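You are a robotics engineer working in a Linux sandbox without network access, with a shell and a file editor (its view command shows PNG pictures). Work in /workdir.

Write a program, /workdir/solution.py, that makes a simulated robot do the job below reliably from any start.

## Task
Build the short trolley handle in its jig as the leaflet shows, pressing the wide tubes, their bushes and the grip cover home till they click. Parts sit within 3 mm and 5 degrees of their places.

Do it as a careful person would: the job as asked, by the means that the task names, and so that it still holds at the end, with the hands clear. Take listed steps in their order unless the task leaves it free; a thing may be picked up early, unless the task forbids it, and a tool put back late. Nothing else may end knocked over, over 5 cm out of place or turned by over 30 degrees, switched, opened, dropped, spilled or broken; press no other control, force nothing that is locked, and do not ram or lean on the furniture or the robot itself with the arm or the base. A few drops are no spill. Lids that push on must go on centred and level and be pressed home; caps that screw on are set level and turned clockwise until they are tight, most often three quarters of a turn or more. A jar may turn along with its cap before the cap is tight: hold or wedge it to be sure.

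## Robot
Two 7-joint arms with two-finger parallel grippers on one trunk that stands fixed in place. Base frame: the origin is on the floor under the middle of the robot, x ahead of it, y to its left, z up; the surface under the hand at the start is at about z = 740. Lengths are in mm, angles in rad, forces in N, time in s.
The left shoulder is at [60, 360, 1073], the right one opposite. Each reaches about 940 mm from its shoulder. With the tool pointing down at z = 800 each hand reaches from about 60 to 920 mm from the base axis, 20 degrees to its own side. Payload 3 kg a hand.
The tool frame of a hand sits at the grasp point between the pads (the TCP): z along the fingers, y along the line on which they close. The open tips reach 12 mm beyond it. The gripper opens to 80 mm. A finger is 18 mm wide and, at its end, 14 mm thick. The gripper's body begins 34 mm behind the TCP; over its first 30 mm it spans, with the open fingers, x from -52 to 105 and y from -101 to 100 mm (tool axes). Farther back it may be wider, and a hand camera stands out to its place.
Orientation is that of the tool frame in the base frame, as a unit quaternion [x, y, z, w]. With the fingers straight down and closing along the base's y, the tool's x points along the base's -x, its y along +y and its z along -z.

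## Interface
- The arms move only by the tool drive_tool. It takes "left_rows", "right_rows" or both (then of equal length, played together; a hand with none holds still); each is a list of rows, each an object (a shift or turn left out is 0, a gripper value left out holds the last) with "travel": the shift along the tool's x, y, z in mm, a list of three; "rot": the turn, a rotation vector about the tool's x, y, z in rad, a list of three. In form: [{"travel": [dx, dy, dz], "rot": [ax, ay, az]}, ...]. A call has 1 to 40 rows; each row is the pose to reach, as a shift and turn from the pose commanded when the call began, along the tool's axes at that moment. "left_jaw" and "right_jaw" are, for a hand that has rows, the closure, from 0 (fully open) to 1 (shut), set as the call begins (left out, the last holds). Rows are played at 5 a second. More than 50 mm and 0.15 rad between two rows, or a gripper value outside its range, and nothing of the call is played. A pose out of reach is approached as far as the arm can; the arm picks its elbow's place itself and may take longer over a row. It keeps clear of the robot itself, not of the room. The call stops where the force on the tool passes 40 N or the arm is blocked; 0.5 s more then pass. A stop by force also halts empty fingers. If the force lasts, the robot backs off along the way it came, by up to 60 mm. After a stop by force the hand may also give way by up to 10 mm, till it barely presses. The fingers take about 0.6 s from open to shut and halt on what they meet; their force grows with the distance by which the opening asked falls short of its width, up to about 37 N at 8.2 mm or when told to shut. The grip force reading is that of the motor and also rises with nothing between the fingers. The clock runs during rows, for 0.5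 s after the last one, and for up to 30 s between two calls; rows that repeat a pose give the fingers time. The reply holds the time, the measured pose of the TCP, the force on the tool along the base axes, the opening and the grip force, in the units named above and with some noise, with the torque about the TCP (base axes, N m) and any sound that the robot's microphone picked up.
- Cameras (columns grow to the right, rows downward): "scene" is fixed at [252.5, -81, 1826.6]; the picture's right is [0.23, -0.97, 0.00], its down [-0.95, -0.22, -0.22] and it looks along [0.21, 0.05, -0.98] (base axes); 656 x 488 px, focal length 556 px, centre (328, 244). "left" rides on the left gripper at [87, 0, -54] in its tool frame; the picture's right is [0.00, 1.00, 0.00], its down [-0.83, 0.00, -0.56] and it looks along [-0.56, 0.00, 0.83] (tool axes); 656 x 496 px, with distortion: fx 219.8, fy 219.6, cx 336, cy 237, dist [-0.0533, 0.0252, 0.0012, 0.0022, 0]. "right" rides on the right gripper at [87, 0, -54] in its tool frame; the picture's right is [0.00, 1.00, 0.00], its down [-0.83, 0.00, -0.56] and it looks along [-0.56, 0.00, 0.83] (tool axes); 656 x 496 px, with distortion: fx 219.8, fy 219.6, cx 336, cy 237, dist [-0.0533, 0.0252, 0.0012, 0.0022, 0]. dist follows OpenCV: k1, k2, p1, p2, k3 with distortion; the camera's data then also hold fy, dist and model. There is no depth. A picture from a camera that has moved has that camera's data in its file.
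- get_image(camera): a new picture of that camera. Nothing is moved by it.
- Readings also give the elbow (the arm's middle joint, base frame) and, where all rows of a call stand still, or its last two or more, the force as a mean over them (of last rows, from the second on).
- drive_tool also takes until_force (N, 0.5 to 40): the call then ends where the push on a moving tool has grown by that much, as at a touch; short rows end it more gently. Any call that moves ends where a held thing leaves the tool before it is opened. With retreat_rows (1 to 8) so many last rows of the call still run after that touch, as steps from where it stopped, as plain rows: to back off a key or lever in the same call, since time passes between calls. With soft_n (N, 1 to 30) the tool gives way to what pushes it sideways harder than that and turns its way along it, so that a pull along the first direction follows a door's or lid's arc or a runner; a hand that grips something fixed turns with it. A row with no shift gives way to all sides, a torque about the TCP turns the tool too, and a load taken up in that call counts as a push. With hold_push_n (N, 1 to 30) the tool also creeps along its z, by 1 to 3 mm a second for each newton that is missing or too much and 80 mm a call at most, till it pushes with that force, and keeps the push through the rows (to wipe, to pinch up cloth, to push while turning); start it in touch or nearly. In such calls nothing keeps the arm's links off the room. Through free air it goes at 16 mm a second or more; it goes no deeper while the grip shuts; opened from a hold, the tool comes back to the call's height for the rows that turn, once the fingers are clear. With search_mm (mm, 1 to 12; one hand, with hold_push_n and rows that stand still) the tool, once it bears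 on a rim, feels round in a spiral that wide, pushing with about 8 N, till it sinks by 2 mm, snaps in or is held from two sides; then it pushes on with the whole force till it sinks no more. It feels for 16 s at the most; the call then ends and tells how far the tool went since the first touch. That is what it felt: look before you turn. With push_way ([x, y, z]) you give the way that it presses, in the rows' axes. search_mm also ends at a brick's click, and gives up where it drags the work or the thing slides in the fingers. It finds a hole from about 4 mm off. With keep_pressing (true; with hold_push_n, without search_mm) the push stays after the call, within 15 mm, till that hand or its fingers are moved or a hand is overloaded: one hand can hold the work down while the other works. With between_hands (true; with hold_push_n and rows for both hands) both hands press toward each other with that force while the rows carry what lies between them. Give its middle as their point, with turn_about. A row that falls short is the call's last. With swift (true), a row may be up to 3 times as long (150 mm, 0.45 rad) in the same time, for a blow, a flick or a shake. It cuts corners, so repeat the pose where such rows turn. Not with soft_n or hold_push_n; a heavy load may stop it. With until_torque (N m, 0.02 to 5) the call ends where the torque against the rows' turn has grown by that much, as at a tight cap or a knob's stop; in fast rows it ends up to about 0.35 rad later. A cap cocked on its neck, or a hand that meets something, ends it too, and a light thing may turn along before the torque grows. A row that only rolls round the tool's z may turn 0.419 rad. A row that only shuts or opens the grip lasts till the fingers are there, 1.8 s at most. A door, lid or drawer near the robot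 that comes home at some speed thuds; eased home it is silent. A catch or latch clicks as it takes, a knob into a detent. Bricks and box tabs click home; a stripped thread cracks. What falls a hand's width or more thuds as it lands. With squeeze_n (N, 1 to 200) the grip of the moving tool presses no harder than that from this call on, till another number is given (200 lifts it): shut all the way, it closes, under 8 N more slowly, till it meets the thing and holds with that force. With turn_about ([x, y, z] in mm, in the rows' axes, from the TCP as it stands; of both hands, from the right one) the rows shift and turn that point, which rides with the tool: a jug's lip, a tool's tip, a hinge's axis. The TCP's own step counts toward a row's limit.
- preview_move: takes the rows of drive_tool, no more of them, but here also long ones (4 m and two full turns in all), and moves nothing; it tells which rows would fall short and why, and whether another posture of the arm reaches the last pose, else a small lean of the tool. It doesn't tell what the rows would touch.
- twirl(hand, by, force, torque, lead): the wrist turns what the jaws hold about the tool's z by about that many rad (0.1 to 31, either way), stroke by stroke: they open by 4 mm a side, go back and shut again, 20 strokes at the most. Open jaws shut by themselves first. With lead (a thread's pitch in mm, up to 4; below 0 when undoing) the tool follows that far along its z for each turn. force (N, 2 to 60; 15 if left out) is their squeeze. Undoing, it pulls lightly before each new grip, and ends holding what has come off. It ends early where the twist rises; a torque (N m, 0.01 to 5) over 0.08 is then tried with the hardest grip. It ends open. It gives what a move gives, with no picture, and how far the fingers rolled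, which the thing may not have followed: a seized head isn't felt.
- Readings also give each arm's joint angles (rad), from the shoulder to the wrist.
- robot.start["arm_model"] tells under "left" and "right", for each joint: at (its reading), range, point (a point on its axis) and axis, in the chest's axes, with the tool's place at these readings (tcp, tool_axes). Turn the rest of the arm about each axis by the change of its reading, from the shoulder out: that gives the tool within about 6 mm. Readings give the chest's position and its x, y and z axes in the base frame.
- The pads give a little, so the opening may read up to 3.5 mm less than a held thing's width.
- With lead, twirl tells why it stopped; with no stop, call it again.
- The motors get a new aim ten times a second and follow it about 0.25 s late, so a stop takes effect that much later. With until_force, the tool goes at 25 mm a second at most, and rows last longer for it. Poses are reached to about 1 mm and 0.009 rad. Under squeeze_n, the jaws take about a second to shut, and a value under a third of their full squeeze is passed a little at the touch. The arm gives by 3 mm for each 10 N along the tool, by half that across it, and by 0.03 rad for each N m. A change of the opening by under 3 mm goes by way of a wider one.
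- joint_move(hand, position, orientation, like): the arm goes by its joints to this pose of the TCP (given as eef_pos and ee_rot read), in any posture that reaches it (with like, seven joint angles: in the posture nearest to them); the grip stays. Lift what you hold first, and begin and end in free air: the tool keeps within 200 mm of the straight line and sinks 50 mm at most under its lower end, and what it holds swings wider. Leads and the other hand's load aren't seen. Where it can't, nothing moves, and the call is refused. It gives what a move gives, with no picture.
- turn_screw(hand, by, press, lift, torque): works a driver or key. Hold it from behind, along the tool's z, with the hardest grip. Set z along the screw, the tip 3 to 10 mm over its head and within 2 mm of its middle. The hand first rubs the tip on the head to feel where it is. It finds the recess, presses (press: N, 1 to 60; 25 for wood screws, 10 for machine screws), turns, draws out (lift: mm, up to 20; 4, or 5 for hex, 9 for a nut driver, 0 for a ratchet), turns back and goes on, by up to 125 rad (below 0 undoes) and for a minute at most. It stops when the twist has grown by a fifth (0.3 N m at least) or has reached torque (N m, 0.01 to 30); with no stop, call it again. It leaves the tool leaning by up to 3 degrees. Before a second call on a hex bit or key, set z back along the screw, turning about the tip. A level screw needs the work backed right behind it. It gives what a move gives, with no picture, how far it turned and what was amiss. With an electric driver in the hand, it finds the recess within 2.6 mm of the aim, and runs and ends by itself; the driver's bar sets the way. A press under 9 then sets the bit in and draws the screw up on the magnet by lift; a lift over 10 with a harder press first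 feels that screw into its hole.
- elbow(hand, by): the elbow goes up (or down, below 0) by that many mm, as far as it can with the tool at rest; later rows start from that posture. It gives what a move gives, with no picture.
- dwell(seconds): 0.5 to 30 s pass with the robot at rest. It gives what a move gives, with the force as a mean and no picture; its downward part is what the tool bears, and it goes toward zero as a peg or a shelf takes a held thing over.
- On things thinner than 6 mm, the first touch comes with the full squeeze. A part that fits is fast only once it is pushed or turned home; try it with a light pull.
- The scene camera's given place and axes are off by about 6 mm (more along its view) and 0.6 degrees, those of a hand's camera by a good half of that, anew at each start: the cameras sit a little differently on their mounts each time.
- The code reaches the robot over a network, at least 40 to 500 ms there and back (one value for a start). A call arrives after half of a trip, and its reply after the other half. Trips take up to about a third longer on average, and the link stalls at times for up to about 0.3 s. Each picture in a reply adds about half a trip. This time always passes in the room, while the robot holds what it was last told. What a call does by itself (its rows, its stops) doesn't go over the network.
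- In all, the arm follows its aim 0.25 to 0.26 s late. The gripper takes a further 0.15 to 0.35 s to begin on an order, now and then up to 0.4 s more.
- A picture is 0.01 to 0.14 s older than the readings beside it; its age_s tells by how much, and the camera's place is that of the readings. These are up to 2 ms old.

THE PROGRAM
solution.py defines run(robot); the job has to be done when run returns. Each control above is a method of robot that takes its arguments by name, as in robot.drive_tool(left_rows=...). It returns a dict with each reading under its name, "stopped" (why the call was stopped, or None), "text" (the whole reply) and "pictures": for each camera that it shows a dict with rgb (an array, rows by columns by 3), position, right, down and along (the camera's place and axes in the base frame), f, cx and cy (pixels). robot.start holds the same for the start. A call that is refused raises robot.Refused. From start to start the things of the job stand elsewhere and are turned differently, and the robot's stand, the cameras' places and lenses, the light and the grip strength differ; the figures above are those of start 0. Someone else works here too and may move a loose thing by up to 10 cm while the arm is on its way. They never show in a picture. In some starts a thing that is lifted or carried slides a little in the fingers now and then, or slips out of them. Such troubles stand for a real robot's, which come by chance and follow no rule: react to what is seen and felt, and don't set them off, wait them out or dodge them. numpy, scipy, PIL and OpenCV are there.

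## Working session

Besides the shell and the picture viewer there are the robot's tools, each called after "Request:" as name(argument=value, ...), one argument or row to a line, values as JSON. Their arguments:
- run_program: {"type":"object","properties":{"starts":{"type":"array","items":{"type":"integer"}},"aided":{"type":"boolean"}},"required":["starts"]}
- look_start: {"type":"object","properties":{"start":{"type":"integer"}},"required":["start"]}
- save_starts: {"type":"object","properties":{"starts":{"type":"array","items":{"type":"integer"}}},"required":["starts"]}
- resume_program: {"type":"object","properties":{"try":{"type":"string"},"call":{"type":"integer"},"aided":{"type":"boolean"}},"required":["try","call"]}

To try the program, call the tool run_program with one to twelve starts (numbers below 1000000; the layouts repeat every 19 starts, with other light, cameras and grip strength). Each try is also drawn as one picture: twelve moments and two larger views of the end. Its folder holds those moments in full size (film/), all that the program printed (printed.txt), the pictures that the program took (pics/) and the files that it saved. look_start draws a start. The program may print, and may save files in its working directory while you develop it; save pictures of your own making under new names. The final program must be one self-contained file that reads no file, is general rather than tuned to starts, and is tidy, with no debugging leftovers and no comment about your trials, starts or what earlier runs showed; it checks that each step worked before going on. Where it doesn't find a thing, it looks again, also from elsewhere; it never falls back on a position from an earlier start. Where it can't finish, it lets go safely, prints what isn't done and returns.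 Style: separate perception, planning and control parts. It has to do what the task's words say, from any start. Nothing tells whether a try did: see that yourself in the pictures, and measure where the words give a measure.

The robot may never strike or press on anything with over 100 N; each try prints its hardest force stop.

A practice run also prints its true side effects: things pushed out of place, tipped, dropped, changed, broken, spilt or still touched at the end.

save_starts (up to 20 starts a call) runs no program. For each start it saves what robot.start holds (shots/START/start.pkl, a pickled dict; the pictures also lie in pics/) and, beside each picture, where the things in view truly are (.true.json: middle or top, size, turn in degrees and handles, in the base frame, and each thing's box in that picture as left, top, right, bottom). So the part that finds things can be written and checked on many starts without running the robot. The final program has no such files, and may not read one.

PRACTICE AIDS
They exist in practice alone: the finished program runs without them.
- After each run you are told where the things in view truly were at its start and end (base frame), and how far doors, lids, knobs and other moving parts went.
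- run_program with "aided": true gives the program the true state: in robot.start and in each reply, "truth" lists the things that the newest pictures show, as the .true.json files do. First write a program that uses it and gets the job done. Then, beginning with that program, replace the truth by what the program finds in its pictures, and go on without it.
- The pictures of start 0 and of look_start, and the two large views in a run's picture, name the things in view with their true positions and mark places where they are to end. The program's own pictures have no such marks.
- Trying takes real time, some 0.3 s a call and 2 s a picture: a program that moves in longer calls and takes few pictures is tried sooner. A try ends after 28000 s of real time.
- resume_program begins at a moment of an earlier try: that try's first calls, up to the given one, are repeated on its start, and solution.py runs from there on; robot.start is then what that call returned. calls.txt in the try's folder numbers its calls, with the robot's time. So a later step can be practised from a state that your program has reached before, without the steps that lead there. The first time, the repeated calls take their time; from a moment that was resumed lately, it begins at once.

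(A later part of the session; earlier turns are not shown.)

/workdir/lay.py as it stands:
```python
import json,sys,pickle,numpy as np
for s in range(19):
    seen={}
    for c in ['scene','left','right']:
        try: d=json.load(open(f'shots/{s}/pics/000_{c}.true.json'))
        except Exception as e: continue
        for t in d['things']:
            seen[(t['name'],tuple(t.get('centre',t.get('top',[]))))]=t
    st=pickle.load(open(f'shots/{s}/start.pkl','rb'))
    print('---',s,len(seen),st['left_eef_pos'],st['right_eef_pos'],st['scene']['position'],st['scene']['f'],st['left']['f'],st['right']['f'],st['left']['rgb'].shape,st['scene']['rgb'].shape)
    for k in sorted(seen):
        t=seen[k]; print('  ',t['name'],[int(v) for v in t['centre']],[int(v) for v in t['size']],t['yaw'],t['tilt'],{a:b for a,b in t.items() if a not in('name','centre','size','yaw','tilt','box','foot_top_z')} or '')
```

```bash
cd /workdir; sed -i "s/st\['scene'\]/st['pictures']['scene']/g; s/st\['left'\]/st['pictures']['left']/g; s/st\['right'\]/st['pictures']['right']/g" lay.py; python3 lay.py
```

```text
--- 0 16 [621.5, 110.1, 1071.0] [479.9, -366.9, 1034.7] [ 252.5  -81.  1826.6] 556.3 219.8 219.8 (496, 656, 3) (488, 656, 3)
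   button bar [444, -226, 750] [156, 14, 20] 174.0 0 
   foot bracket [419, 268, 757] [190, 40, 34] -96.0 0 
   grip cover [677, 150, 749] [176, 34, 19] 68.0 0 
   grip shell [577, 226, 762] [176, 34, 44] 88.0 0 
   guide bush [414, -67, 751] [36, 28, 22] 110.0 0 
   guide bush [734, -306, 751] [36, 28, 22] 178.0 0 
   narrow tube [576, -276, 808] [22, 14, 120] -88.0 0 
   narrow tube [636, -274, 808] [22, 14, 120] -88.0 0 
   push rod [579, -336, 800] [6, 6, 105] -88.0 0 
   push rod [639, -334, 800] [6, 6, 105] -88.0 0 
   return spring [460, -271, 751] [12, 12, 22] 56.0 0 
   return spring [786, -329, 751] [12, 12, 22] -7.0 0 
   spring stand [495, -352, 748] [80, 36, 16] -90.0 0 
   top bezel [505, 308, 746] [192, 40, 12] -88.0 0 
   wide tube [627, -130, 780] [28, 20, 80] -136.0 0 
   wide tube [712, -20, 780] [28, 20, 80] 39.0 0 
--- 1 16 [500.4, 288.4, 984.3] [556.8, -125.9, 1034.2] [ 421.   976.8 1401. ] 511.9 219.8 219.8 (496, 656, 3) (488, 656, 3)
   button bar [801, -263, 750] [156, 14, 20] -134.0 0 
   foot bracket [503, 475, 757] [190, 40, 34] -95.0 0 
   grip cover [808, 365, 749] [176, 34, 19] -89.0 0 
   grip shell [663, 481, 762] [176, 34, 44] -87.0 0 
   guide bush [524, 302, 751] [36, 28, 22] 48.0 0 
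   guide bush [525, -290, 751] [36, 28, 22] 58.0 0 
   narrow tube [711, -67, 808] [22, 14, 120] -83.0 0 
   narrow tube [770, -60, 808] [22, 14, 120] -83.0 0 
   push rod [718, -126, 800] [6, 6, 105] -83.0 0 
   push rod [777, -119, 800] [6, 6, 105] -83.0 0 
   return spring [583, -38, 751] [12, 12, 22] -164.0 0 
   return spring [815, 112, 751] [12, 12, 22] -149.0 0 
   spring stand [595, -152, 748] [80, 36, 16] -90.0 0 
   top bezel [594, 476, 746] [192, 40, 12] -85.0 0 
   wide tube [530, 241, 780] [28, 20, 80] -151.0 0 
   wide tube [599, 22, 750] [28, 20, 80] -82.0 90 
--- 2 16 [521.1, 303.7, 992.7] [615.8, -132.1, 1075.8] [ 138.6 -928.3 1573.2] 670.4 219.8 219.8 (496, 656, 3) (488, 656, 3)
   button bar [454, -204, 750] [156, 14, 20] -82.0 0 
   foot bracket [459, 417, 757] [190, 40, 34] -95.0 0 
   grip cover [746, 523, 749] [176, 34, 19] 51.0 0 
   grip shell [599, 332, 762] [176, 34, 44] 147.0 0 
   guide bush [481, -62, 751] [36, 28, 22] -49.0 0 
   guide bush [703, 209, 751] [36, 28, 22] -149.0 0 
   narrow tube [657, -32, 808] [22, 14, 120] -118.0 0 
   narrow tube [710, -60, 808] [22, 14, 120] -118.0 0 
   push rod [629, -85, 800] [6, 6, 105] -118.0 0 
   push rod [682, -113, 800] [6, 6, 105] -118.0 0 
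   return spring [497, 118, 751] [12, 12, 22] -97.0 0 
   return spring [740, -245, 751] [12, 12, 22] 59.0 0 
   spring stand [545, -202, 748] [80, 36, 16] -90.0 0 
   top bezel [593, 519, 746] [192, 40, 12] 92.0 0 
   wide tube [486, 179, 780] [28, 20, 80] 91.0 0 
   wide tube [695, -242, 780] [28, 20, 80] -143.0 0 
--- 3 16 [482.4, 50.1, 985.5] [567.7, -375.4, 1087.2] [ 216.5  -64.  1824.5] 546.6 219.8 219.8 (496, 656, 3) (488, 656, 3)
   button bar [420, -384, 750] [156, 14, 20] -86.0 0 
   foot bracket [414, 187, 757] [190, 40, 34] -88.0 0 
   grip cover [664, 204, 749] [176, 34, 19] 63.0 0 
   grip shell [567, 246, 762] [176, 34, 44] 89.0 0 
   guide bush [618, -72, 751] [36, 28, 22] -53.0 0 
   guide bush [682, 30, 751] [36, 28, 22] -127.0 0 
   narrow tube [627, -227, 808] [22, 14, 120] -96.0 0 
   narrow tube [687, -233, 808] [22, 14, 120] -96.0 0 
   push rod [621, -287, 800] [6, 6, 105] -96.0 0 
   push rod [681, -293, 800] [6, 6, 105] -96.0 0 
   return spring [410, -140, 751] [12, 12, 22] -68.0 0 
   return spring [672, -398, 751] [12, 12, 22] 60.0 0 
   spring stand [495, -352, 748] [80, 36, 16] -90.0 0 
   top bezel [569, 405, 746] [192, 40, 12] -23.0 0 
   wide tube [412, -64, 780] [28, 20, 80] -155.0 0 
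   wide tube [424, 2, 780] [28, 20, 80] -10.0 0 
--- 4 16 [465.2, 340.0, 1055.6] [592.4, -22.5, 1045.8] [ 151.1 -691.9 1223. ] 573.4 219.8 219.8 (496, 656, 3) (488, 656, 3)
   button bar [476, 129, 750] [156, 14, 20] -80.0 0 
   foot bracket [461, 416, 757] [190, 40, 34] -97.0 0 
   grip cover [722, 440, 749] [176, 34, 19] -107.0 0 
   grip shell [621, 451, 762] [176, 34, 44] -85.0 0 
   guide bush [515, -260, 751] [36, 28, 22] -95.0 0 
   guide bush [748, 90, 751] [36, 28, 22] 97.0 0 
   narrow tube [640, -87, 808] [22, 14, 120] -99.0 0 
   narrow tube [699, -96, 808] [22, 14, 120] -99.0 0 
   push rod [630, -146, 800] [6, 6, 105] -99.0 0 
   push rod [689, -156, 800] [6, 6, 105] -99.0 0 
   return spring [412, 230, 751] [12, 12, 22] 169.0 0 
   return spring [855, -73, 751] [12, 12, 22] 35.0 0 
   top bezel [543, 446, 746] [192, 40, 12] -97.0 0 
   tube stand [670, -88, 755] [184, 116, 30] -99.0 0 
   wide tube [697, -254, 750] [28, 20, 80] 19.0 90 
   wide tube [744, 306, 780] [28, 20, 80] 133.0 0 
--- 5 16 [585.6, 176.6, 1022.4] [444.5, -312.9, 990.4] [ 215.4 -713.1 1397.9] 568.4 219.8 219.8 (496, 656, 3) (488, 656, 3)
   button bar [564, -135, 750] [156, 14, 20] 173.0 0 
   foot bracket [466, 191, 757] [190, 40, 34] -99.0 0 
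   grip cover [804, 302, 749] [176, 34, 19] 29.0 0 
   grip shell [619, 244, 762] [176, 34, 44] -94.0 0 
   guide bush [463, -217, 751] [36, 28, 22] -109.0 0 
   guide bush [611, -420, 751] [36, 28, 22] -54.0 0 
   narrow tube [647, -273, 808] [22, 14, 120] -92.0 0 
   narrow tube [707, -275, 808] [22, 14, 120] -92.0 0 
   push rod [644, -333, 800] [6, 6, 105] -92.0 0 
   push rod [704, -335, 800] [6, 6, 105] -92.0 0 
   return spring [529, -263, 751] [12, 12, 22] -56.0 0 
   return spring [790, -262, 751] [12, 12, 22] 150.0 0 
   spring stand [545, -352, 748] [80, 36, 16] -90.0 0 
   top bezel [558, 299, 746] [192, 40, 12] -89.0 0 
   wide tube [441, -292, 780] [28, 20, 80] 39.0 0 
   wide tube [786, -357, 780] [28, 20, 80] -6.0 0 
--- 6 16 [496.5, 178.8, 1038.8] [616.8, -202.1, 1040.1] [ 436.5  183.4 1806.7] 493.4 219.8 219.8 (496, 656, 3) (488, 656, 3)
   button bar [517, -177, 750] [156, 14, 20] -72.0 0 
   foot bracket [514, 313, 757] [190, 40, 34] 100.0 0 
   grip cover [709, 335, 749] [176, 34, 19] 100.0 0 
   grip shell [781, 242, 762] [176, 34, 44] 89.0 0 
   guide bush [609, -292, 751] [36, 28, 22] 126.0 0 
   guide bush [749, 82, 751] [36, 28, 22] -49.0 0 
   narrow tube [679, -111, 808] [22, 14, 120] -96.0 0 
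   narrow tube [739, -118, 808] [22, 14, 120] -96.0 0 
   push rod [673, -171, 800] [6, 6, 105] -96.0 0 
   push rod [733, -177, 800] [6, 6, 105] -96.0 0 
   return spring [497, 97, 751] [12, 12, 22] -175.0 0 
   return spring [846, 5, 751] [12, 12, 22] 19.0 0 
   spring stand [595, -202, 748] [80, 36, 16] -90.0 0 
   top bezel [619, 428, 746] [192, 40, 12] -92.0 0 
   wide tube [822, -65, 780] [28, 20, 80] -14.0 0 
   wide tube [833, 165, 780] [28, 20, 80] 176.0 0 
--- 7 16 [520.7, 293.4, 1080.8] [582.4, -219.0, 1087.0] [ 222.2   42.1 1781.4] 594.6 219.8 219.8 (496, 656, 3) (488, 656, 3)
   button bar [516, -85, 750] [156, 14, 20] 94.0 0 
   foot bracket [514, 402, 757] [190, 40, 34] -87.0 0 
   grip cover [857, 269, 749] [176, 34, 19] 30.0 0 
   grip shell [667, 355, 762] [176, 34, 44] -89.0 0 
   guide bush [486, 66, 751] [36, 28, 22] 47.0 0 
   guide bush [610, -366, 751] [36, 28, 22] -116.0 0 
   narrow tube [713, -146, 808] [22, 14, 120] -72.0 0 
   narrow tube [770, -128, 808] [22, 14, 120] -72.0 0 
   push rod [731, -203, 800] [6, 6, 105] -72.0 0 
   push rod [788, -185, 800] [6, 6, 105] -72.0 0 
   return spring [535, -207, 751] [12, 12, 22] 10.0 0 
   return spring [551, 26, 751] [12, 12, 22] -168.0 0 
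   spring stand [595, -252, 748] [80, 36, 16] -90.0 0 
   top bezel [590, 443, 746] [192, 40, 12] 83.0 0 
   wide tube [529, 126, 750] [28, 20, 80] 83.0 90 
   wide tube [600, -106, 780] [28, 20, 80] -90.0 0 
--- 8 16 [582.4, 249.2, 1077.3] [591.1, -257.3, 1057.2] [ -11.3  779.6 1253.3] 670.4 219.8 219.8 (496, 656, 3) (488, 656, 3)
   button bar [589, -459, 750] [156, 14, 20] -6.0 0 
   foot bracket [402, 286, 757] [190, 40, 34] -94.0 0 
   grip cover [665, 254, 749] [176, 34, 19] 97.0 0 
   grip shell [566, 315, 762] [176, 34, 44] -89.0 0 
   guide bush [420, 50, 751] [36, 28, 22] -154.0 0 
   guide bush [449, -160, 751] [36, 28, 22] 165.0 0 
   narrow tube [586, -219, 808] [22, 14, 120] -82.0 0 
   narrow tube [646, -210, 808] [22, 14, 120] -82.0 0 
   push rod [595, -278, 800] [6, 6, 105] -82.0 0 
   push rod [654, -270, 800] [6, 6, 105] -82.0 0 
   return spring [614, -49, 751] [12, 12, 22] 13.0 0 
   return spring [663, 42, 751] [12, 12, 22] -80.0 0 
   top bezel [508, 341, 746] [192, 40, 12] 92.0 0 
   tube stand [615, -211, 755] [184, 116, 30] -82.0 0 
   wide tube [559, -371, 780] [28, 20, 80] -122.0 0 
   wide tube [655, -358, 780] [28, 20, 80] -176.0 0 
--- 9 16 [512.9, 240.4, 1078.9] [564.5, -265.1, 980.4] [ 168.3  301.2 2126.8] 670.4 219.8 219.8 (496, 656, 3) (488, 656, 3)
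   button bar [523, -90, 750] [156, 14, 20] -78.0 0 
   foot bracket [470, 420, 757] [190, 40, 34] 95.0 0 
   grip cover [737, 304, 749] [176, 34, 19] -68.0 0 
   grip shell [585, 243, 762] [176, 34, 44] -72.0 0 
   guide bush [459, -34, 751] [36, 28, 22] 168.0 0 
   guide bush [833, -225, 751] [36, 28, 22] 90.0 0 
   narrow tube [628, -278, 808] [22, 14, 120] -89.0 0 
   narrow tube [688, -276, 808] [22, 14, 120] -89.0 0 
   push rod [630, -338, 800] [6, 6, 105] -89.0 0 
   push rod [690, -336, 800] [6, 6, 105] -89.0 0 
   return spring [696, -49, 751] [12, 12, 22] -171.0 0 
   return spring [778, -280, 751] [12, 12, 22] -179.0 0 
   top bezel [463, 148, 746] [192, 40, 12] 113.0 0 
   tube stand [658, -273, 755] [184, 116, 30] -89.0 0 
   wide tube [445, -161, 780] [28, 20, 80] 49.0 0 
   wide tube [755, -142, 780] [28, 20, 80] 143.0 0 
--- 10 16 [601.5, 192.7, 1087.6] [458.5, -726.0, 993.1] [ 145.  -305.8 1915. ] 630.9 219.8 219.8 (496, 656, 3) (488, 656, 3)
   button bar [443, 109, 750] [156, 14, 20] 78.0 0 
   foot bracket [637, 455, 757] [190, 40, 34] -19.0 0 
   grip cover [768, 286, 749] [176, 34, 19] -94.0 0 
   grip shell [674, 283, 762] [176, 34, 44] 102.0 0 
   guide bush [748, 142, 751] [36, 28, 22] -88.0 0 
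   guide bush [752, -66, 751] [36, 28, 22] 119.0 0 
   leaflet [929, 124, 873] [420, 193, 265] -93.0 0 
   narrow tube [661, -233, 808] [22, 14, 120] -91.0 0 
   narrow tube [721, -234, 808] [22, 14, 120] -91.0 0 
   push rod [660, -293, 800] [6, 6, 105] -91.0 0 
   push rod [720, -294, 800] [6, 6, 105] -91.0 0 
   return spring [525, -454, 751] [12, 12, 22] 22.0 0 
   return spring [815, -275, 751] [12, 12, 22] -73.0 0 
   top bezel [504, 90, 746] [192, 40, 12] 92.0 0 
   wide tube [677, -23, 780] [28, 20, 80] -93.0 0 
   wide tube [704, 79, 780] [28, 20, 80] -52.0 0 
--- 11 16 [557.9, 254.3, 1076.9] [660.1, -231.4, 1062.0] [ 415.9  221.8 1852.2] 551.3 219.8 219.8 (496, 656, 3) (488, 656, 3)
   button bar [517, 112, 750] [156, 14, 20] 71.0 0 
   foot bracket [495, 427, 757] [190, 40, 34] -91.0 0 
   grip cover [760, 295, 749] [176, 34, 19] -126.0 0 
   grip shell [692, 502, 762] [176, 34, 44] -77.0 0 
   guide bush [726, -277, 751] [36, 28, 22] 57.0 0 
   guide bush [754, 157, 751] [36, 28, 22] 126.0 0 
   narrow tube [705, -84, 808] [22, 14, 120] -97.0 0 
   narrow tube [765, -92, 808] [22, 14, 120] -97.0 0 
   push rod [698, -144, 800] [6, 6, 105] -97.0 0 
   push rod [757, -151, 800] [6, 6, 105] -97.0 0 
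   return spring [604, -232, 751] [12, 12, 22] -43.0 0 
   return spring [704, 116, 751] [12, 12, 22] 24.0 0 
   spring stand [595, -152, 748] [80, 36, 16] -90.0 0 
   top bezel [580, 436, 746] [192, 40, 12] -83.0 0 
   wide tube [838, -107, 780] [28, 20, 80] -177.0 0 
   wide tube [885, -40, 780] [28, 20, 80] -164.0 0 
--- 12 16 [647.1, 206.5, 1061.5] [546.1, -214.7, 987.8] [ 520.  -258.8 1758.2] 538.0 219.8 219.8 (496, 656, 3) (488, 656, 3)
   button bar [488, -179, 750] [156, 14, 20] 93.0 0 
   foot bracket [515, 210, 757] [190, 40, 34] 86.0 0 
   grip cover [769, 279, 749] [176, 34, 19] 66.0 0 
   grip shell [792, 65, 762] [176, 34, 44] -92.0 0 
   guide bush [510, -32, 751] [36, 28, 22] -131.0 0 
   guide bush [561, -165, 751] [36, 28, 22] 140.0 0 
   narrow tube [664, -187, 808] [22, 14, 120] -89.0 0 
   narrow tube [724, -186, 808] [22, 14, 120] -89.0 0 
   push rod [665, -247, 800] [6, 6, 105] -89.0 0 
   push rod [725, -246, 800] [6, 6, 105] -89.0 0 
   return spring [595, -104, 751] [12, 12, 22] 152.0 0 
   return spring [828, -194, 751] [12, 12, 22] 2.0 0 
   spring stand [595, -302, 748] [80, 36, 16] -90.0 0 
   top bezel [618, 403, 746] [192, 40, 12] -106.0 0 
   wide tube [520, 73, 780] [28, 20, 80] -125.0 0 
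   wide tube [526, -316, 780] [28, 20, 80] 1.0 0 
--- 13 16 [584.8, 233.1, 991.1] [572.0, -369.5, 986.3] [ 337.6  199.5 1839. ] 563.2 219.8 219.8 (496, 656, 3) (488, 656, 3)
   button bar [431, -121, 750] [156, 14, 20] -89.0 0 
   foot bracket [456, 358, 757] [190, 40, 34] 107.0 0 
   grip cover [688, 477, 749] [176, 34, 19] -54.0 0 
   grip shell [707, 265, 762] [176, 34, 44] 72.0 0 
   guide bush [476, 108, 751] [36, 28, 22] 158.0 0 
   guide bush [686, -281, 751] [36, 28, 22] -8.0 0 
   narrow tube [640, -122, 808] [22, 14, 120] -101.0 0 
   narrow tube [699, -133, 808] [22, 14, 120] -101.0 0 
   push rod [629, -181, 800] [6, 6, 105] -101.0 0 
   push rod [688, -192, 800] [6, 6, 105] -101.0 0 
   return spring [489, -234, 751] [12, 12, 22] 142.0 0 
   return spring [494, -172, 751] [12, 12, 22] 160.0 0 
   spring stand [545, -202, 748] [80, 36, 16] -90.0 0 
   top bezel [561, 450, 746] [192, 40, 12] -92.0 0 
   wide tube [435, -253, 780] [28, 20, 80] -67.0 0 
   wide tube [475, 6, 780] [28, 20, 80] 36.0 0 
--- 14 16 [567.1, 32.4, 1027.6] [454.7, -471.0, 1078.8] [ 271.5 -937.5 1247.7] 578.3 219.8 219.8 (496, 656, 3) (488, 656, 3)
   button bar [495, -191, 750] [156, 14, 20] -8.0 0 
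   foot bracket [409, 374, 757] [190, 40, 34] -98.0 0 
   grip cover [709, 193, 749] [176, 34, 19] -97.0 0 
   grip shell [636, 345, 762] [176, 34, 44] -91.0 0 
   guide bush [570, -341, 751] [36, 28, 22] -156.0 0 
   guide bush [675, -355, 751] [36, 28, 22] 171.0 0 
   narrow tube [624, -193, 808] [22, 14, 120] -90.0 0 
   narrow tube [684, -193, 808] [22, 14, 120] -90.0 0 
   push rod [624, -253, 800] [6, 6, 105] -90.0 0 
   push rod [684, -253, 800] [6, 6, 105] -90.0 0 
   return spring [431, -466, 751] [12, 12, 22] -81.0 0 
   return spring [510, -440, 751] [12, 12, 22] 0.0 0 
   top bezel [508, 340, 746] [192, 40, 12] -90.0 0 
   tube stand [654, -189, 755] [184, 116, 30] -90.0 0 
   wide tube [644, -340, 755] [28, 20, 80] 166.0 90 
   wide tube [658, 15, 780] [28, 20, 80] 30.0 0 
--- 15 16 [570.0, 330.7, 1017.1] [659.6, -197.2, 994.2] [  96.6 -724.4 1124.1] 643.9 219.8 219.8 (496, 656, 3) (488, 656, 3)
   button bar [455, -299, 750] [156, 14, 20] 59.0 0 
   foot bracket [478, 392, 757] [190, 40, 34] -90.0 0 
   grip cover [726, 277, 749] [176, 34, 19] -124.0 0 
   grip shell [461, 166, 762] [176, 34, 44] 100.0 0 
   guide bush [464, 3, 751] [36, 28, 22] 101.0 0 
   guide bush [676, 112, 751] [36, 28, 22] 24.0 0 
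   narrow tube [614, -162, 808] [22, 14, 120] -87.0 0 
   narrow tube [674, -159, 808] [22, 14, 120] -87.0 0 
   push rod [616, -222, 800] [6, 6, 105] -87.0 0 
   push rod [676, -219, 800] [6, 6, 105] -87.0 0 
   return spring [506, -20, 751] [12, 12, 22] -108.0 0 
   return spring [678, -2, 751] [12, 12, 22] -141.0 0 
   top bezel [556, 396, 746] [192, 40, 12] -104.0 0 
   tube stand [643, -156, 755] [184, 116, 30] -87.0 0 
   wide tube [536, -172, 780] [28, 20, 80] -180.0 0 
   wide tube [775, -116, 780] [28, 20, 80] -140.0 0 
--- 16 15 [531.1, 105.1, 1061.6] [478.0, -309.8, 1082.9] [ 557.1  303.8 1772.5] 421.3 219.8 219.8 (496, 656, 3) (488, 656, 3)
   button bar [634, -196, 750] [156, 14, 20] -78.0 0 
   foot bracket [626, 118, 757] [190, 40, 34] -126.0 0 
   grip cover [855, 352, 749] [176, 34, 19] -162.0 0 
   grip shell [720, 329, 762] [176, 34, 44] -90.0 0 
   guide bush [613, -29, 751] [36, 28, 22] 23.0 0 
   guide bush [637, -393, 751] [36, 28, 22] -106.0 0 
   narrow tube [786, -196, 808] [22, 14, 120] -98.0 0 
   narrow tube [846, -204, 808] [22, 14, 120] -98.0 0 
   push rod [778, -255, 800] [6, 6, 105] -98.0 0 
   push rod [837, -264, 800] [6, 6, 105] -98.0 0 
   return spring [698, -211, 751] [12, 12, 22] 79.0 0 
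   spring stand [695, -302, 748] [80, 36, 16] -90.0 0 
   top bezel [629, 332, 746] [192, 40, 12] -80.0 0 
   wide tube [582, -82, 780] [28, 20, 80] -107.0 0 
   wide tube [892, 100, 780] [28, 20, 80] 164.0 0 
--- 17 16 [620.5, 186.8, 987.7] [536.3, -363.8, 1050.8] [ 154.  -776.5 1220.9] 615.2 219.8 219.8 (496, 656, 3) (488, 656, 3)
   button bar [508, -175, 750] [156, 14, 20] -48.0 0 
   foot bracket [466, 335, 757] [190, 40, 34] -79.0 0 
   grip cover [702, 211, 749] [176, 34, 19] 90.0 0 
   grip shell [622, 364, 762] [176, 34, 44] -85.0 0 
   guide bush [684, 48, 751] [36, 28, 22] -175.0 0 
   guide bush [717, -24, 751] [36, 28, 22] -58.0 0 
   narrow tube [639, -228, 808] [22, 14, 120] -90.0 0 
   narrow tube [699, -228, 808] [22, 14, 120] -90.0 0 
   push rod [638, -288, 800] [6, 6, 105] -90.0 0 
   push rod [698, -288, 800] [6, 6, 105] -90.0 0 
   return spring [445, -349, 751] [12, 12, 22] -120.0 0 
   return spring [584, -283, 751] [12, 12, 22] -55.0 0 
   spring stand [545, -302, 748] [80, 36, 16] -90.0 0 
   top bezel [542, 325, 746] [192, 40, 12] -92.0 0 
   wide tube [482, 179, 780] [28, 20, 80] 60.0 0 
   wide tube [771, 94, 780] [28, 20, 80] -81.0 0 
--- 18 16 [556.9, 403.3, 1086.3] [547.2, -182.5, 1011.5] [ 365.2   56.2 1852.7] 590.9 219.8 219.8 (496, 656, 3) (488, 656, 3)
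   button bar [473, 46, 750] [156, 14, 20] 42.0 0 
   foot bracket [451, 314, 757] [190, 40, 34] -93.0 0 
   grip cover [705, 356, 749] [176, 34, 19] -92.0 0 
   grip shell [623, 356, 762] [176, 34, 44] -84.0 0 
   guide bush [442, -191, 751] [36, 28, 22] -10.0 0 
   guide bush [670, 155, 751] [36, 28, 22] 11.0 0 
   narrow tube [628, -185, 808] [22, 14, 120] -94.0 0 
   narrow tube [688, -189, 808] [22, 14, 120] -94.0 0 
   push rod [624, -244, 800] [6, 6, 105] -94.0 0 
   push rod [684, -249, 800] [6, 6, 105] -94.0 0 
   return spring [652, -23, 751] [12, 12, 22] -73.0 0 
   return spring [697, -19, 751] [12, 12, 22] -6.0 0 
   spring stand [545, -252, 748] [80, 36, 16] -90.0 0 
   top bezel [552, 440, 746] [192, 40, 12] -87.0 0 
   wide tube [660, -369, 780] [28, 20, 80] -136.0 0 
   wide tube [787, -147, 780] [28, 20, 80] 27.0 0 
```

```bash
cd /workdir; mkdir -p dev; cat > dev/base.py <<'E'
import numpy as np, pickle, time, cv2
from scipy.spatial.transform import Rotation as Rot
np.set_printoptions(precision=2, suppress=True, linewidth=160)
DOWN=np.diag([-1.,1,-1])
def Rz(a): return Rot.from_rotvec([0,0,a]).as_matrix()
def Ry(a): return Rot.from_rotvec([0,a,0]).as_matrix()
def Rx(a): return Rot.from_rotvec([a,0,0]).as_matrix()
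rad=np.radians
class X:
    def __init__(s,robot):
        s.r=robot; s.last=robot.start; s.n=0; s.truth={}
        s.eat(robot.start)
    def eat(s,r):
        if 'left_eef_pos' in r: s.last=r
        for t in r.get('truth') or []:
            if isinstance(t,dict) and 'centre' in t: s.truth[(t['name'],tuple(t['centre']))]=t
        return r
    def pose(s,h):
        return np.array(s.last[h+'_eef_pos'],float),Rot.from_quat(s.last[h+'_ee_rot']).as_matrix()
    def move(s,h,p=None,R=None,jaw=None,step=45,**kw):
        p0,R0=s.pose(h)
        p=p0 if p is None else np.array(p,float); R=R0 if R is None else R
        d=R0.T@(p-p0); w=Rot.from_matrix(R0.T@R).as_rotvec()
        n=int(max(1,np.ceil(np.linalg.norm(d)/step),np.ceil(np.linalg.norm(w)/0.14)))
        rows=[{'travel':list(map(float,d*i/n)),'rot':list(map(float,w*i/n))} for i in range(1,n+1)]
        a={h+'_rows':rows[:40]}
        if jaw is not None: a[h+'_jaw']=jaw
        r=s.eat(s.r.drive_tool(**a,**kw))
        if r['stopped']: print('STOP',r['stopped'])
        return r
    def pic(s,c,name=None):
        r=s.eat(s.r.get_image(camera=c))
        p=dict(r['pictures'][c]); p['truth']=r.get('truth'); p['cam']=c
        if c!='scene': p['tool']=s.pose(c); p['width']=s.last[c+'_grip_width']
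        pickle.dump(p,open(f'v_{name or s.n}.pkl','wb')); s.n+=1
        return p
CAMP=np.array([87,0,-54.]); CAMA=np.array([-.5612,0,.8277])
E
cat > dev/e1.py <<'E'
def run(robot):
    x=X(robot)
    print(robot.start.keys()); print(robot.start['truth'])
    t=time.time()
    r=x.move('left',[640,-50,1050],Ry(rad(-20))@DOWN)
    print(r.keys(), r['text'], r['pictures'].keys(), time.time()-t)
    t=time.time()
    r=robot.get_image(camera='left'); print(r.keys(), r['text'], r.get('truth'), time.time()-t)
    x.move('left',[740,-50,1020],Ry(rad(-25))@DOWN)
    p=x.pic('left'); print(p['truth'])
    print([m for m in dir(robot) if not m.startswith('_')])
    print(robot.preview_move(left_rows=[{'travel':[-500,0,0]}]))
E
cat dev/base.py dev/e1.py > solution.py
```

```text
(no output)
```

Request:
run_program(
  starts=[0],
  aided=true,
)

```text
start 0: the program ran to its end; ended at 5 s after 5 calls; force stops 0; side effects: none; picture: runs/004_start0/film.png
truly, at the start (base frame, mm): foot bracket middle [419.0, 268.0, 757.0], turned -96.0 degrees; top bezel middle [505.0, 308.0, 746.0], turned -88.0 degrees; grip shell middle [577.0, 226.0, 762.0], turned 88.0 degrees; button bar middle [444.0, -226.0, 750.0], turned 174.0 degrees; narrow tube middle [576.0, -276.0, 808.0], turned -88.0 degrees; push rod middle [579.0, -336.0, 800.0], turned -88.0 degrees; return spring middle [460.0, -271.0, 751.0], turned 56.0 degrees; narrow tube middle [636.0, -274.0, 808.0], turned -88.0 degrees; push rod middle [639.0, -334.0, 800.0], turned -88.0 degrees; return spring middle [786.0, -329.0, 751.0], turned -7.0 degrees; grip cover middle [677.0, 150.0, 749.0], turned 68.0 degrees; wide tube middle [627.0, -130.0, 780.0], turned -136.0 degrees; guide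 bush middle [414.0, -67.0, 751.0], turned 110.0 degrees; wide tube middle [712.0, -20.0, 780.0], turned 39.0 degrees; guide bush middle [734.0, -306.0, 751.0], turned 178.0 degrees; spring stand middle [495.0, -352.0, 748.0], turned -90.0 degrees
truly, at the end (base frame, mm): foot bracket middle [419.0, 268.0, 757.0], turned -96.0 degrees; top bezel middle [505.0, 308.0, 746.0], turned -88.0 degrees; grip shell middle [577.0, 226.0, 762.0], turned 88.0 degrees; button bar middle [444.0, -226.0, 750.0], turned 174.0 degrees; narrow tube middle [576.0, -276.0, 808.0], turned -88.0 degrees; push rod middle [579.0, -336.0, 800.0], turned -88.0 degrees; return spring middle [460.0, -271.0, 751.0], turned 56.0 degrees; narrow tube middle [636.0, -274.0, 808.0], turned -88.0 degrees; push rod middle [639.0, -334.0, 800.0], turned -88.0 degrees; return spring middle [786.0, -329.0, 751.0], turned -7.0 degrees; grip cover middle [677.0, 150.0, 749.0], turned 68.0 degrees; wide tube middle [627.0, -130.0, 780.0], turned -136.0 degrees; guide bush middle [414.0, -67.0, 751.0], turned 110.0 degrees; wide tube middle [712.0, -20.0, 780.0], turned 39.0 degrees; guide bush middle [734.0, -306.0, 751.0], turned 178.0 degrees; leaflet middle [883.0, -30.0, 873.0], turned -83.0 degrees
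 mm and 0.0 rad; no clear posture reaches the last pose from here)', 'left hand would fall short': 'row 1 (row 1: the arm is stretched; short by 413.0 mm and 0.0 rad; no clear posture reaches the last pose from here)', 'truth': [{'name': 'foot bracket', 'centre': [419.0, 268.0, 757.0], 'size': [190.0, 40.0, 34.0], 'yaw': -96.0, 'tilt': 0, 'foot_top_z': [740.0, 774.0]}, {'name': 'top bezel', 'centre': [505.0, 308.0, 746.0], 'size': [192.0, 40.0, 12.0], 'yaw': -88.0, 'tilt': 0, 'foot_top_z': [740.0, 752.0]}, {'name': 'grip shell', 'centre': [577.0, 226.0, 762.0], 'size': [176.0, 34.0, 44.0], 'yaw': 88.0, 'tilt': 0, 'foot_top_z': [740.0, 784.0]}, {'name': 'button bar', 'centre': [444.0, -226.0, 750.0], 'size': [156.0, 14.0, 20.0], 'yaw': 174.0, 'tilt': 0, 'foot_top_z': [740.0, 760.0]}, {'name': 'narrow tube', 'centre': [576.0, -276.0, 808.0], 'size': [22.0, 14.0, 120.0], 'yaw': -88.0, 'tilt': 0, 'foot_top_z': [748.0, 868.0]}, {'name': 'push rod', 'centre': [579.0, -336.0, 800.0], 'size': [6.0, 6.0, 105.0], 'yaw': -88.0, 'tilt': 0, 'foot_top_z': [748.0, 853.0]}, {'name': 'return spring', 'centre': [460.0, -271.0, 751.0], 'size': [12.0, 12.0, 22.0], 'yaw': 56.0, 'tilt': 0, 'foot_top_z': [740.0, 762.0]}, {'name': 'narrow tube', 'centre': [636.0, -274.0, 808.0], 'size': [22.0, 14.0, 120.0], 'yaw': -88.0, 'tilt': 0, 'foot_top_z': [748.0, 868.0]}, {'name': 'push rod', 'centre': [639.0, -334.0, 800.0], 'size': [6.0, 6.0, 105.0], 'yaw': -88.0, 'tilt': 0, 'foot_top_z': [748.0, 853.0]}, {'name': 'return spring', 'centre': [786.0, -329.0, 751.0], 'size': [12.0, 12.0, 22.0], 'yaw': -7.0, 'tilt': 0, 'foot_top_z': [740.0, 762.0]}, {'name': 'grip cover', 'centre': [677.0, 150.0, 749.0], 'size': [176.0, 34.0, 19.0], 'yaw': 68.0, 'tilt': 0, 'foot_top_z': [740.0, 759.0]}, {'name': 'wide tube',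 'centre': [627.0, -130.0, 780.0], 'size': [28.0, 20.0, 80.0], 'yaw': -136.0, 'tilt': 0, 'foot_top_z': [740.0, 820.0]}, {'name': 'guide bush', 'centre': [414.0, -67.0, 751.0], 'size': [36.0, 28.0, 22.0], 'yaw': 110.0, 'tilt': 0, 'foot_top_z': [740.0, 762.0]}, {'name': 'wide tube', 'centre': [712.0, -20.0, 780.0], 'size': [28.0, 20.0, 80.0], 'yaw': 39.0, 'tilt': 0, 'foot_top_z': [740.0, 820.0]}, {'name': 'guide bush', 'centre': [734.0, -306.0, 751.0], 'size': [36.0, 28.0, 22.0], 'yaw': 178.0, 'tilt': 0, 'foot_top_z': [740.0, 762.0]}, {'name': 'leaflet', 'centre': [883.0, -30.0, 873.0], 'size': [420.0, 193.0, 265.0], 'yaw': -83.0, 'tilt': 0, 'foot_top_z': [740.0, 1005.0]}], 'pictures': {}}
```

```bash
cd /workdir; ls -R runs/004_start0; cut -c1-500 runs/004_start0/printed.txt; cat runs/004_start0/calls.txt | cut -c1-300
```

```text
runs/004_start0:
calls.txt
film
film.png
pics
printed.txt
solution.py
v_0.pkl

runs/004_start0/film:
00_0s.png
01_0s.png
02_0s.png
03_0s.png
04_0s.png
05_0s.png
06_5s.png
07_5s.png
08_5s.png
09_5s.png
10_5s.png
11_5s.png

runs/004_start0/pics:
000_left.json
000_left.png
000_right.json
000_right.png
000_scene.json
000_scene.png
002_left.json
002_left.png
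004_left.json
004_left.png
dict_keys(['stopped', 'text', 'clock', 'left_eef_pos', 'left_ee_rot', 'left_ft_force', 'left_torque', 'left_grip_width', 'left_grasp_force', 'left_joint angles', 'left_elbow', 'right_eef_pos', 'right_ee_rot', 'right_ft_force', 'right_torque', 'right_grip_width', 'right_grasp_force', 'right_joint angles', 'right_elbow', 'chest position', 'chest axes', 'truth', 'pictures', 'arm_model'])
[{'name': 'foot bracket', 'centre': [419.0, 268.0, 757.0], 'size': [190.0, 40.0, 34.0], 'yaw': -96.0, 'tilt': 0, 'foot_top_z': [740.0, 774.0]}, {'name': 'top bezel', 'centre': [505.0, 308.0, 746.0], 'size': [192.0, 40.0, 12.0], 'yaw': -88.0, 'tilt': 0, 'foot_top_z': [740.0, 752.0]}, {'name': 'grip shell', 'centre': [577.0, 226.0, 762.0], 'size': [176.0, 34.0, 44.0], 'yaw': 88.0, 'tilt': 0, 'foot_top_z': [740.0, 784.0]}, {'name': 'button bar', 'centre': [444.0, -226.0, 750.0], 'size': [156.0, 14.
dict_keys(['stopped', 'text', 'clock', 'left_eef_pos', 'left_ee_rot', 'left_ft_force', 'left_torque', 'left_grip_width', 'left_grasp_force', 'left_joint angles', 'left_elbow', 'right_eef_pos', 'right_ee_rot', 'right_ft_force', 'right_torque', 'right_grip_width', 'right_grasp_force', 'right_joint angles', 'right_elbow', "left joints allow a turn about the tool's z of", 'chest position', 'chest axes', 'truth', 'pictures']) clock: 1.6
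left_eef_pos: [639.3, -48.0, 1047.7]
left_ee_rot: [-0.003, 0.985, 0.001, 0.172]
left_ft_force: [0.5, 0.5, 0.1]
left_torque: [-0.03, -0.03, 0.01]
left_grip_width: 80.1
left_grasp_force: 0.0
left_joint angles: [0.564, 0.379, 0.098, 1.696, -0.34, 0.819, 0.859]
left_elbow: [220.6, 251.1, 1337.2]
right_eef_pos: [479.8, -366.7, 1034.8]
right_ee_rot: [0.0, 1.0, 0.0, 0.0]
right_ft_force: [-0.9, 0.0, -0.5]
right_torque: [-0.04, -0.01, 0.03]
right_grip_width: 79.9
right_grasp_force: 0.0
right_joint angles: [-0.042, -0.342, 0.024, 2.534, 0.01, 0.949, -0.024]
right_elbow: [33.0, -356.3, 1398.7]
left joints allow a turn about the tool's z of: [4.712, -1.222]
chest position: [-0.1, 0.3, 1073.1]
chest axes: [[1.0, 0.0, 0.0001], [0.0, 1.0, -0.0003], [-0.0001, 0.0003, 1.0]] dict_keys([]) 0.6086764335632324
dict_keys(['stopped', 'text', 'taken', 'truth', 'pictures']) taken [{'name': 'foot bracket', 'centre': [419.0, 268.0, 757.0], 'size': [190.0, 40.0, 34.0], 'yaw': -96.0, 'tilt': 0, 'foot_top_z': [740.0, 774.0]}, {'name': 'top bezel', 'centre': [505.0, 308.0, 746.0], 'size': [192.0, 40.0, 12.0], 'yaw': -88.0, 'tilt': 0, 'foot_top_z': [740.0, 752.0]}, {'name': 'grip shell', 'centre': [577.0, 226.0, 762.0], 'size': [176.0, 34.0, 44.0], 'yaw': 88.0, 'tilt': 0, 'foot_top_z': [740.0, 784.0]}, {'name': 
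[{'name': 'foot bracket', 'centre': [419.0, 268.0, 757.0], 'size': [190.0, 40.0, 34.0], 'yaw': -96.0, 'tilt': 0, 'foot_top_z': [740.0, 774.0]}, {'name': 'top bezel', 'centre': [505.0, 308.0, 746.0], 'size': [192.0, 40.0, 12.0], 'yaw': -88.0, 'tilt': 0, 'foot_top_z': [740.0, 752.0]}, {'name': 'grip shell', 'centre': [577.0, 226.0, 762.0], 'size': [176.0, 34.0, 44.0], 'yaw': 88.0, 'tilt': 0, 'foot_top_z': [740.0, 784.0]}, {'name': 'button bar', 'centre': [444.0, -226.0, 750.0], 'size': [156.0, 14.
['Refused', 'start']
{'stopped': None, 'text': 'left hand would fall short: row 1 (row 1: the arm is stretched; short by 413.0 mm and 0.0 rad; no clear posture reaches the last pose from here)', 'left hand would fall short': 'row 1 (row 1: the arm is stretched; short by 413.0 mm and 0.0 rad; no clear posture reaches the last pose from here)', 'truth': [{'name': 'foot bracket', 'centre': [419.0, 268.0, 757.0], 'size': [190.0, 40.0, 34.0], 'yaw': -96.0, 'tilt': 0, 'foot_top_z': [740.0, 774.0]}, {'name': 'top bezel', '
1 1.6 s drive_tool
2 2.0 s get_image
3 3.9 s drive_tool
4 4.2 s get_image
5 4.8 s preview_move
```

View /workdir/runs/004_start0/film.png

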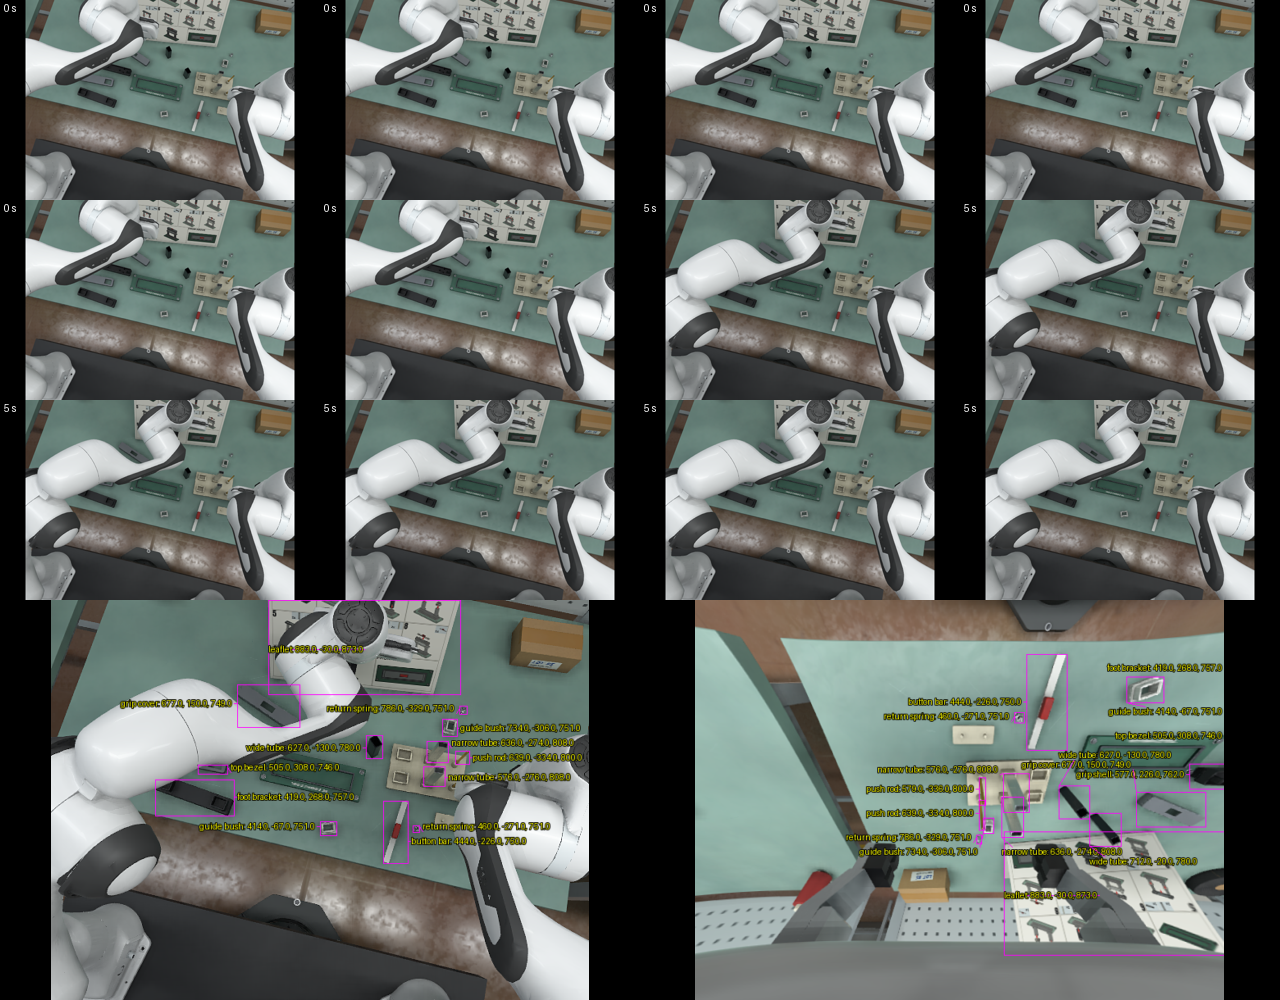

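```bash
cd /workdir; python3 -c "
from PIL import Image
im=Image.open('runs/004_start0/pics/004_left.png').rotate(180).resize((1640,1240),Image.LANCZOS); im.save('pics/m.png')"
```

```text
(no output)
```

View /workdir/pics/m.png

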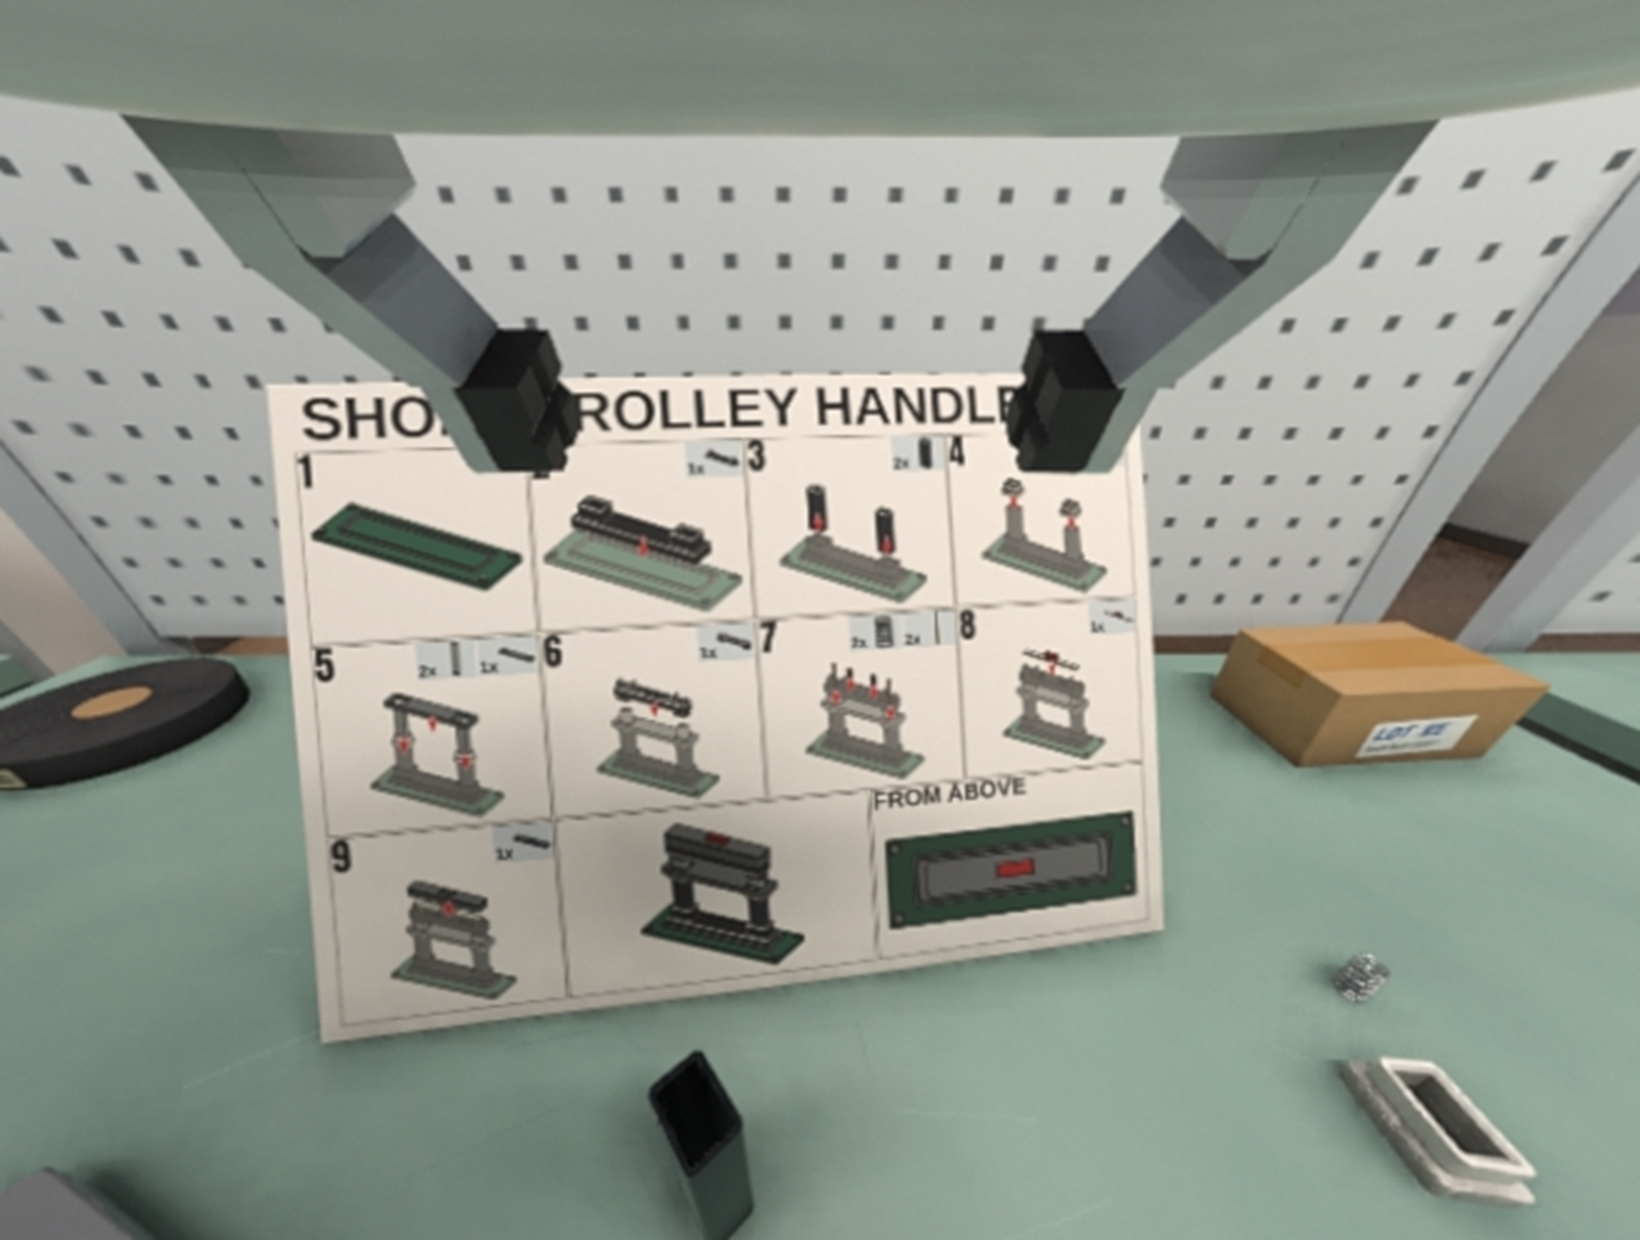

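```bash
cd /workdir; cat > dev/cam.py <<'E'
import numpy as np, cv2, json, pickle
from PIL import Image
np.set_printoptions(precision=2, suppress=True, linewidth=160)
def load(path):
    if path.endswith('.pkl'): return pickle.load(open(path,'rb'))
    d=json.load(open(path.replace('.png','.json'))); d['rgb']=np.array(Image.open(path).convert('RGB')); return d
def KD(p):
    return np.array([[p['f'],0,p['cx']],[0,p.get('fy',p['f']),p['cy']],[0,0,1.]]), np.array(p.get('dist',[0,0,0,0,0]),float)
def axes(p): return np.array([p['right'],p['down'],p['along']],float)
def ray(p,uv):
    K,D=KD(p); n=cv2.undistortPointsIter(np.array(uv,float).reshape(-1,1,2),K,D,None,None,(3,100,1e-9)).reshape(-1,2)
    return np.c_[n,np.ones(len(n))]@axes(p)
def onz(p,uv,z):
    r=ray(p,uv); o=np.array(p['position']); return o+r*((z-o[2])/r[:,2:3])
def proj(p,P):
    K,D=KD(p); c=(np.array(P,float).reshape(-1,3)-p['position'])@axes(p).T
    x=c[:,0]/c[:,2]; y=c[:,1]/c[:,2]; r2=x*x+y*y; k=1+D[0]*r2+D[1]*r2*r2
    xd=x*k+2*D[2]*x*y+D[3]*(r2+2*x*x); yd=y*k+D[2]*(r2+2*y*y)+2*D[3]*x*y
    return np.c_[K[0,0]*xd+K[0,2],K[1,1]*yd+K[1,2]]
E
python3 -c "
import sys; sys.path.insert(0,'dev')
from cam import *
p=load('runs/004_start0/pics/004_left.png')
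f=lambda u,v:[[656-u/2.5,496-v/2.5]]
print(onz(p,f(322,1042),742),onz(p,f(1163,930),742),onz(p,f(268,385),1005))
"
cat > dev/e2.py <<'E'
def run(robot):
    x=X(robot)
    yaw=rad(7); tilt=rad(60)
    o=np.array([787,-42,741.]); u=Rz(yaw)@[0,-1,0]; v=Rz(yaw)@[np.cos(tilt),0,np.sin(tilt)]; n=np.cross(u,v)
    R=Rz(yaw)@Ry(rad(-22))@DOWN
    for j,b in enumerate([215,135,70]):
        for i,a in list(enumerate([-150,-50,50,150]))[::(1 if j%2==0 else -1)]:
            if j==2 and i==3: continue
            c=o+a*u+b*v+n*(125 if j<2 else 135)
            p=c-R@CAMP
            if j==2: p[2]=max(p[2],850)
            if i==0 and j==0: x.move('left',p+n*80,R)
            r=x.move('left',p,R); print(p,r['left_eef_pos'])
            x.pic('left',f'{j}{i}')
E
cat dev/base.py dev/e2.py > solution.py
```

```text
[[761.37 171.11 742.  ]] [[ 813.03 -254.34  742.  ]] [[ 934.96  209.73 1005.  ]]
```

```bash
cd /workdir; sed -i 's/tilt=rad(60)/tilt=rad(56)/' dev/e2.py; cat dev/base.py dev/e2.py > solution.py
```

```text
(no output)
```

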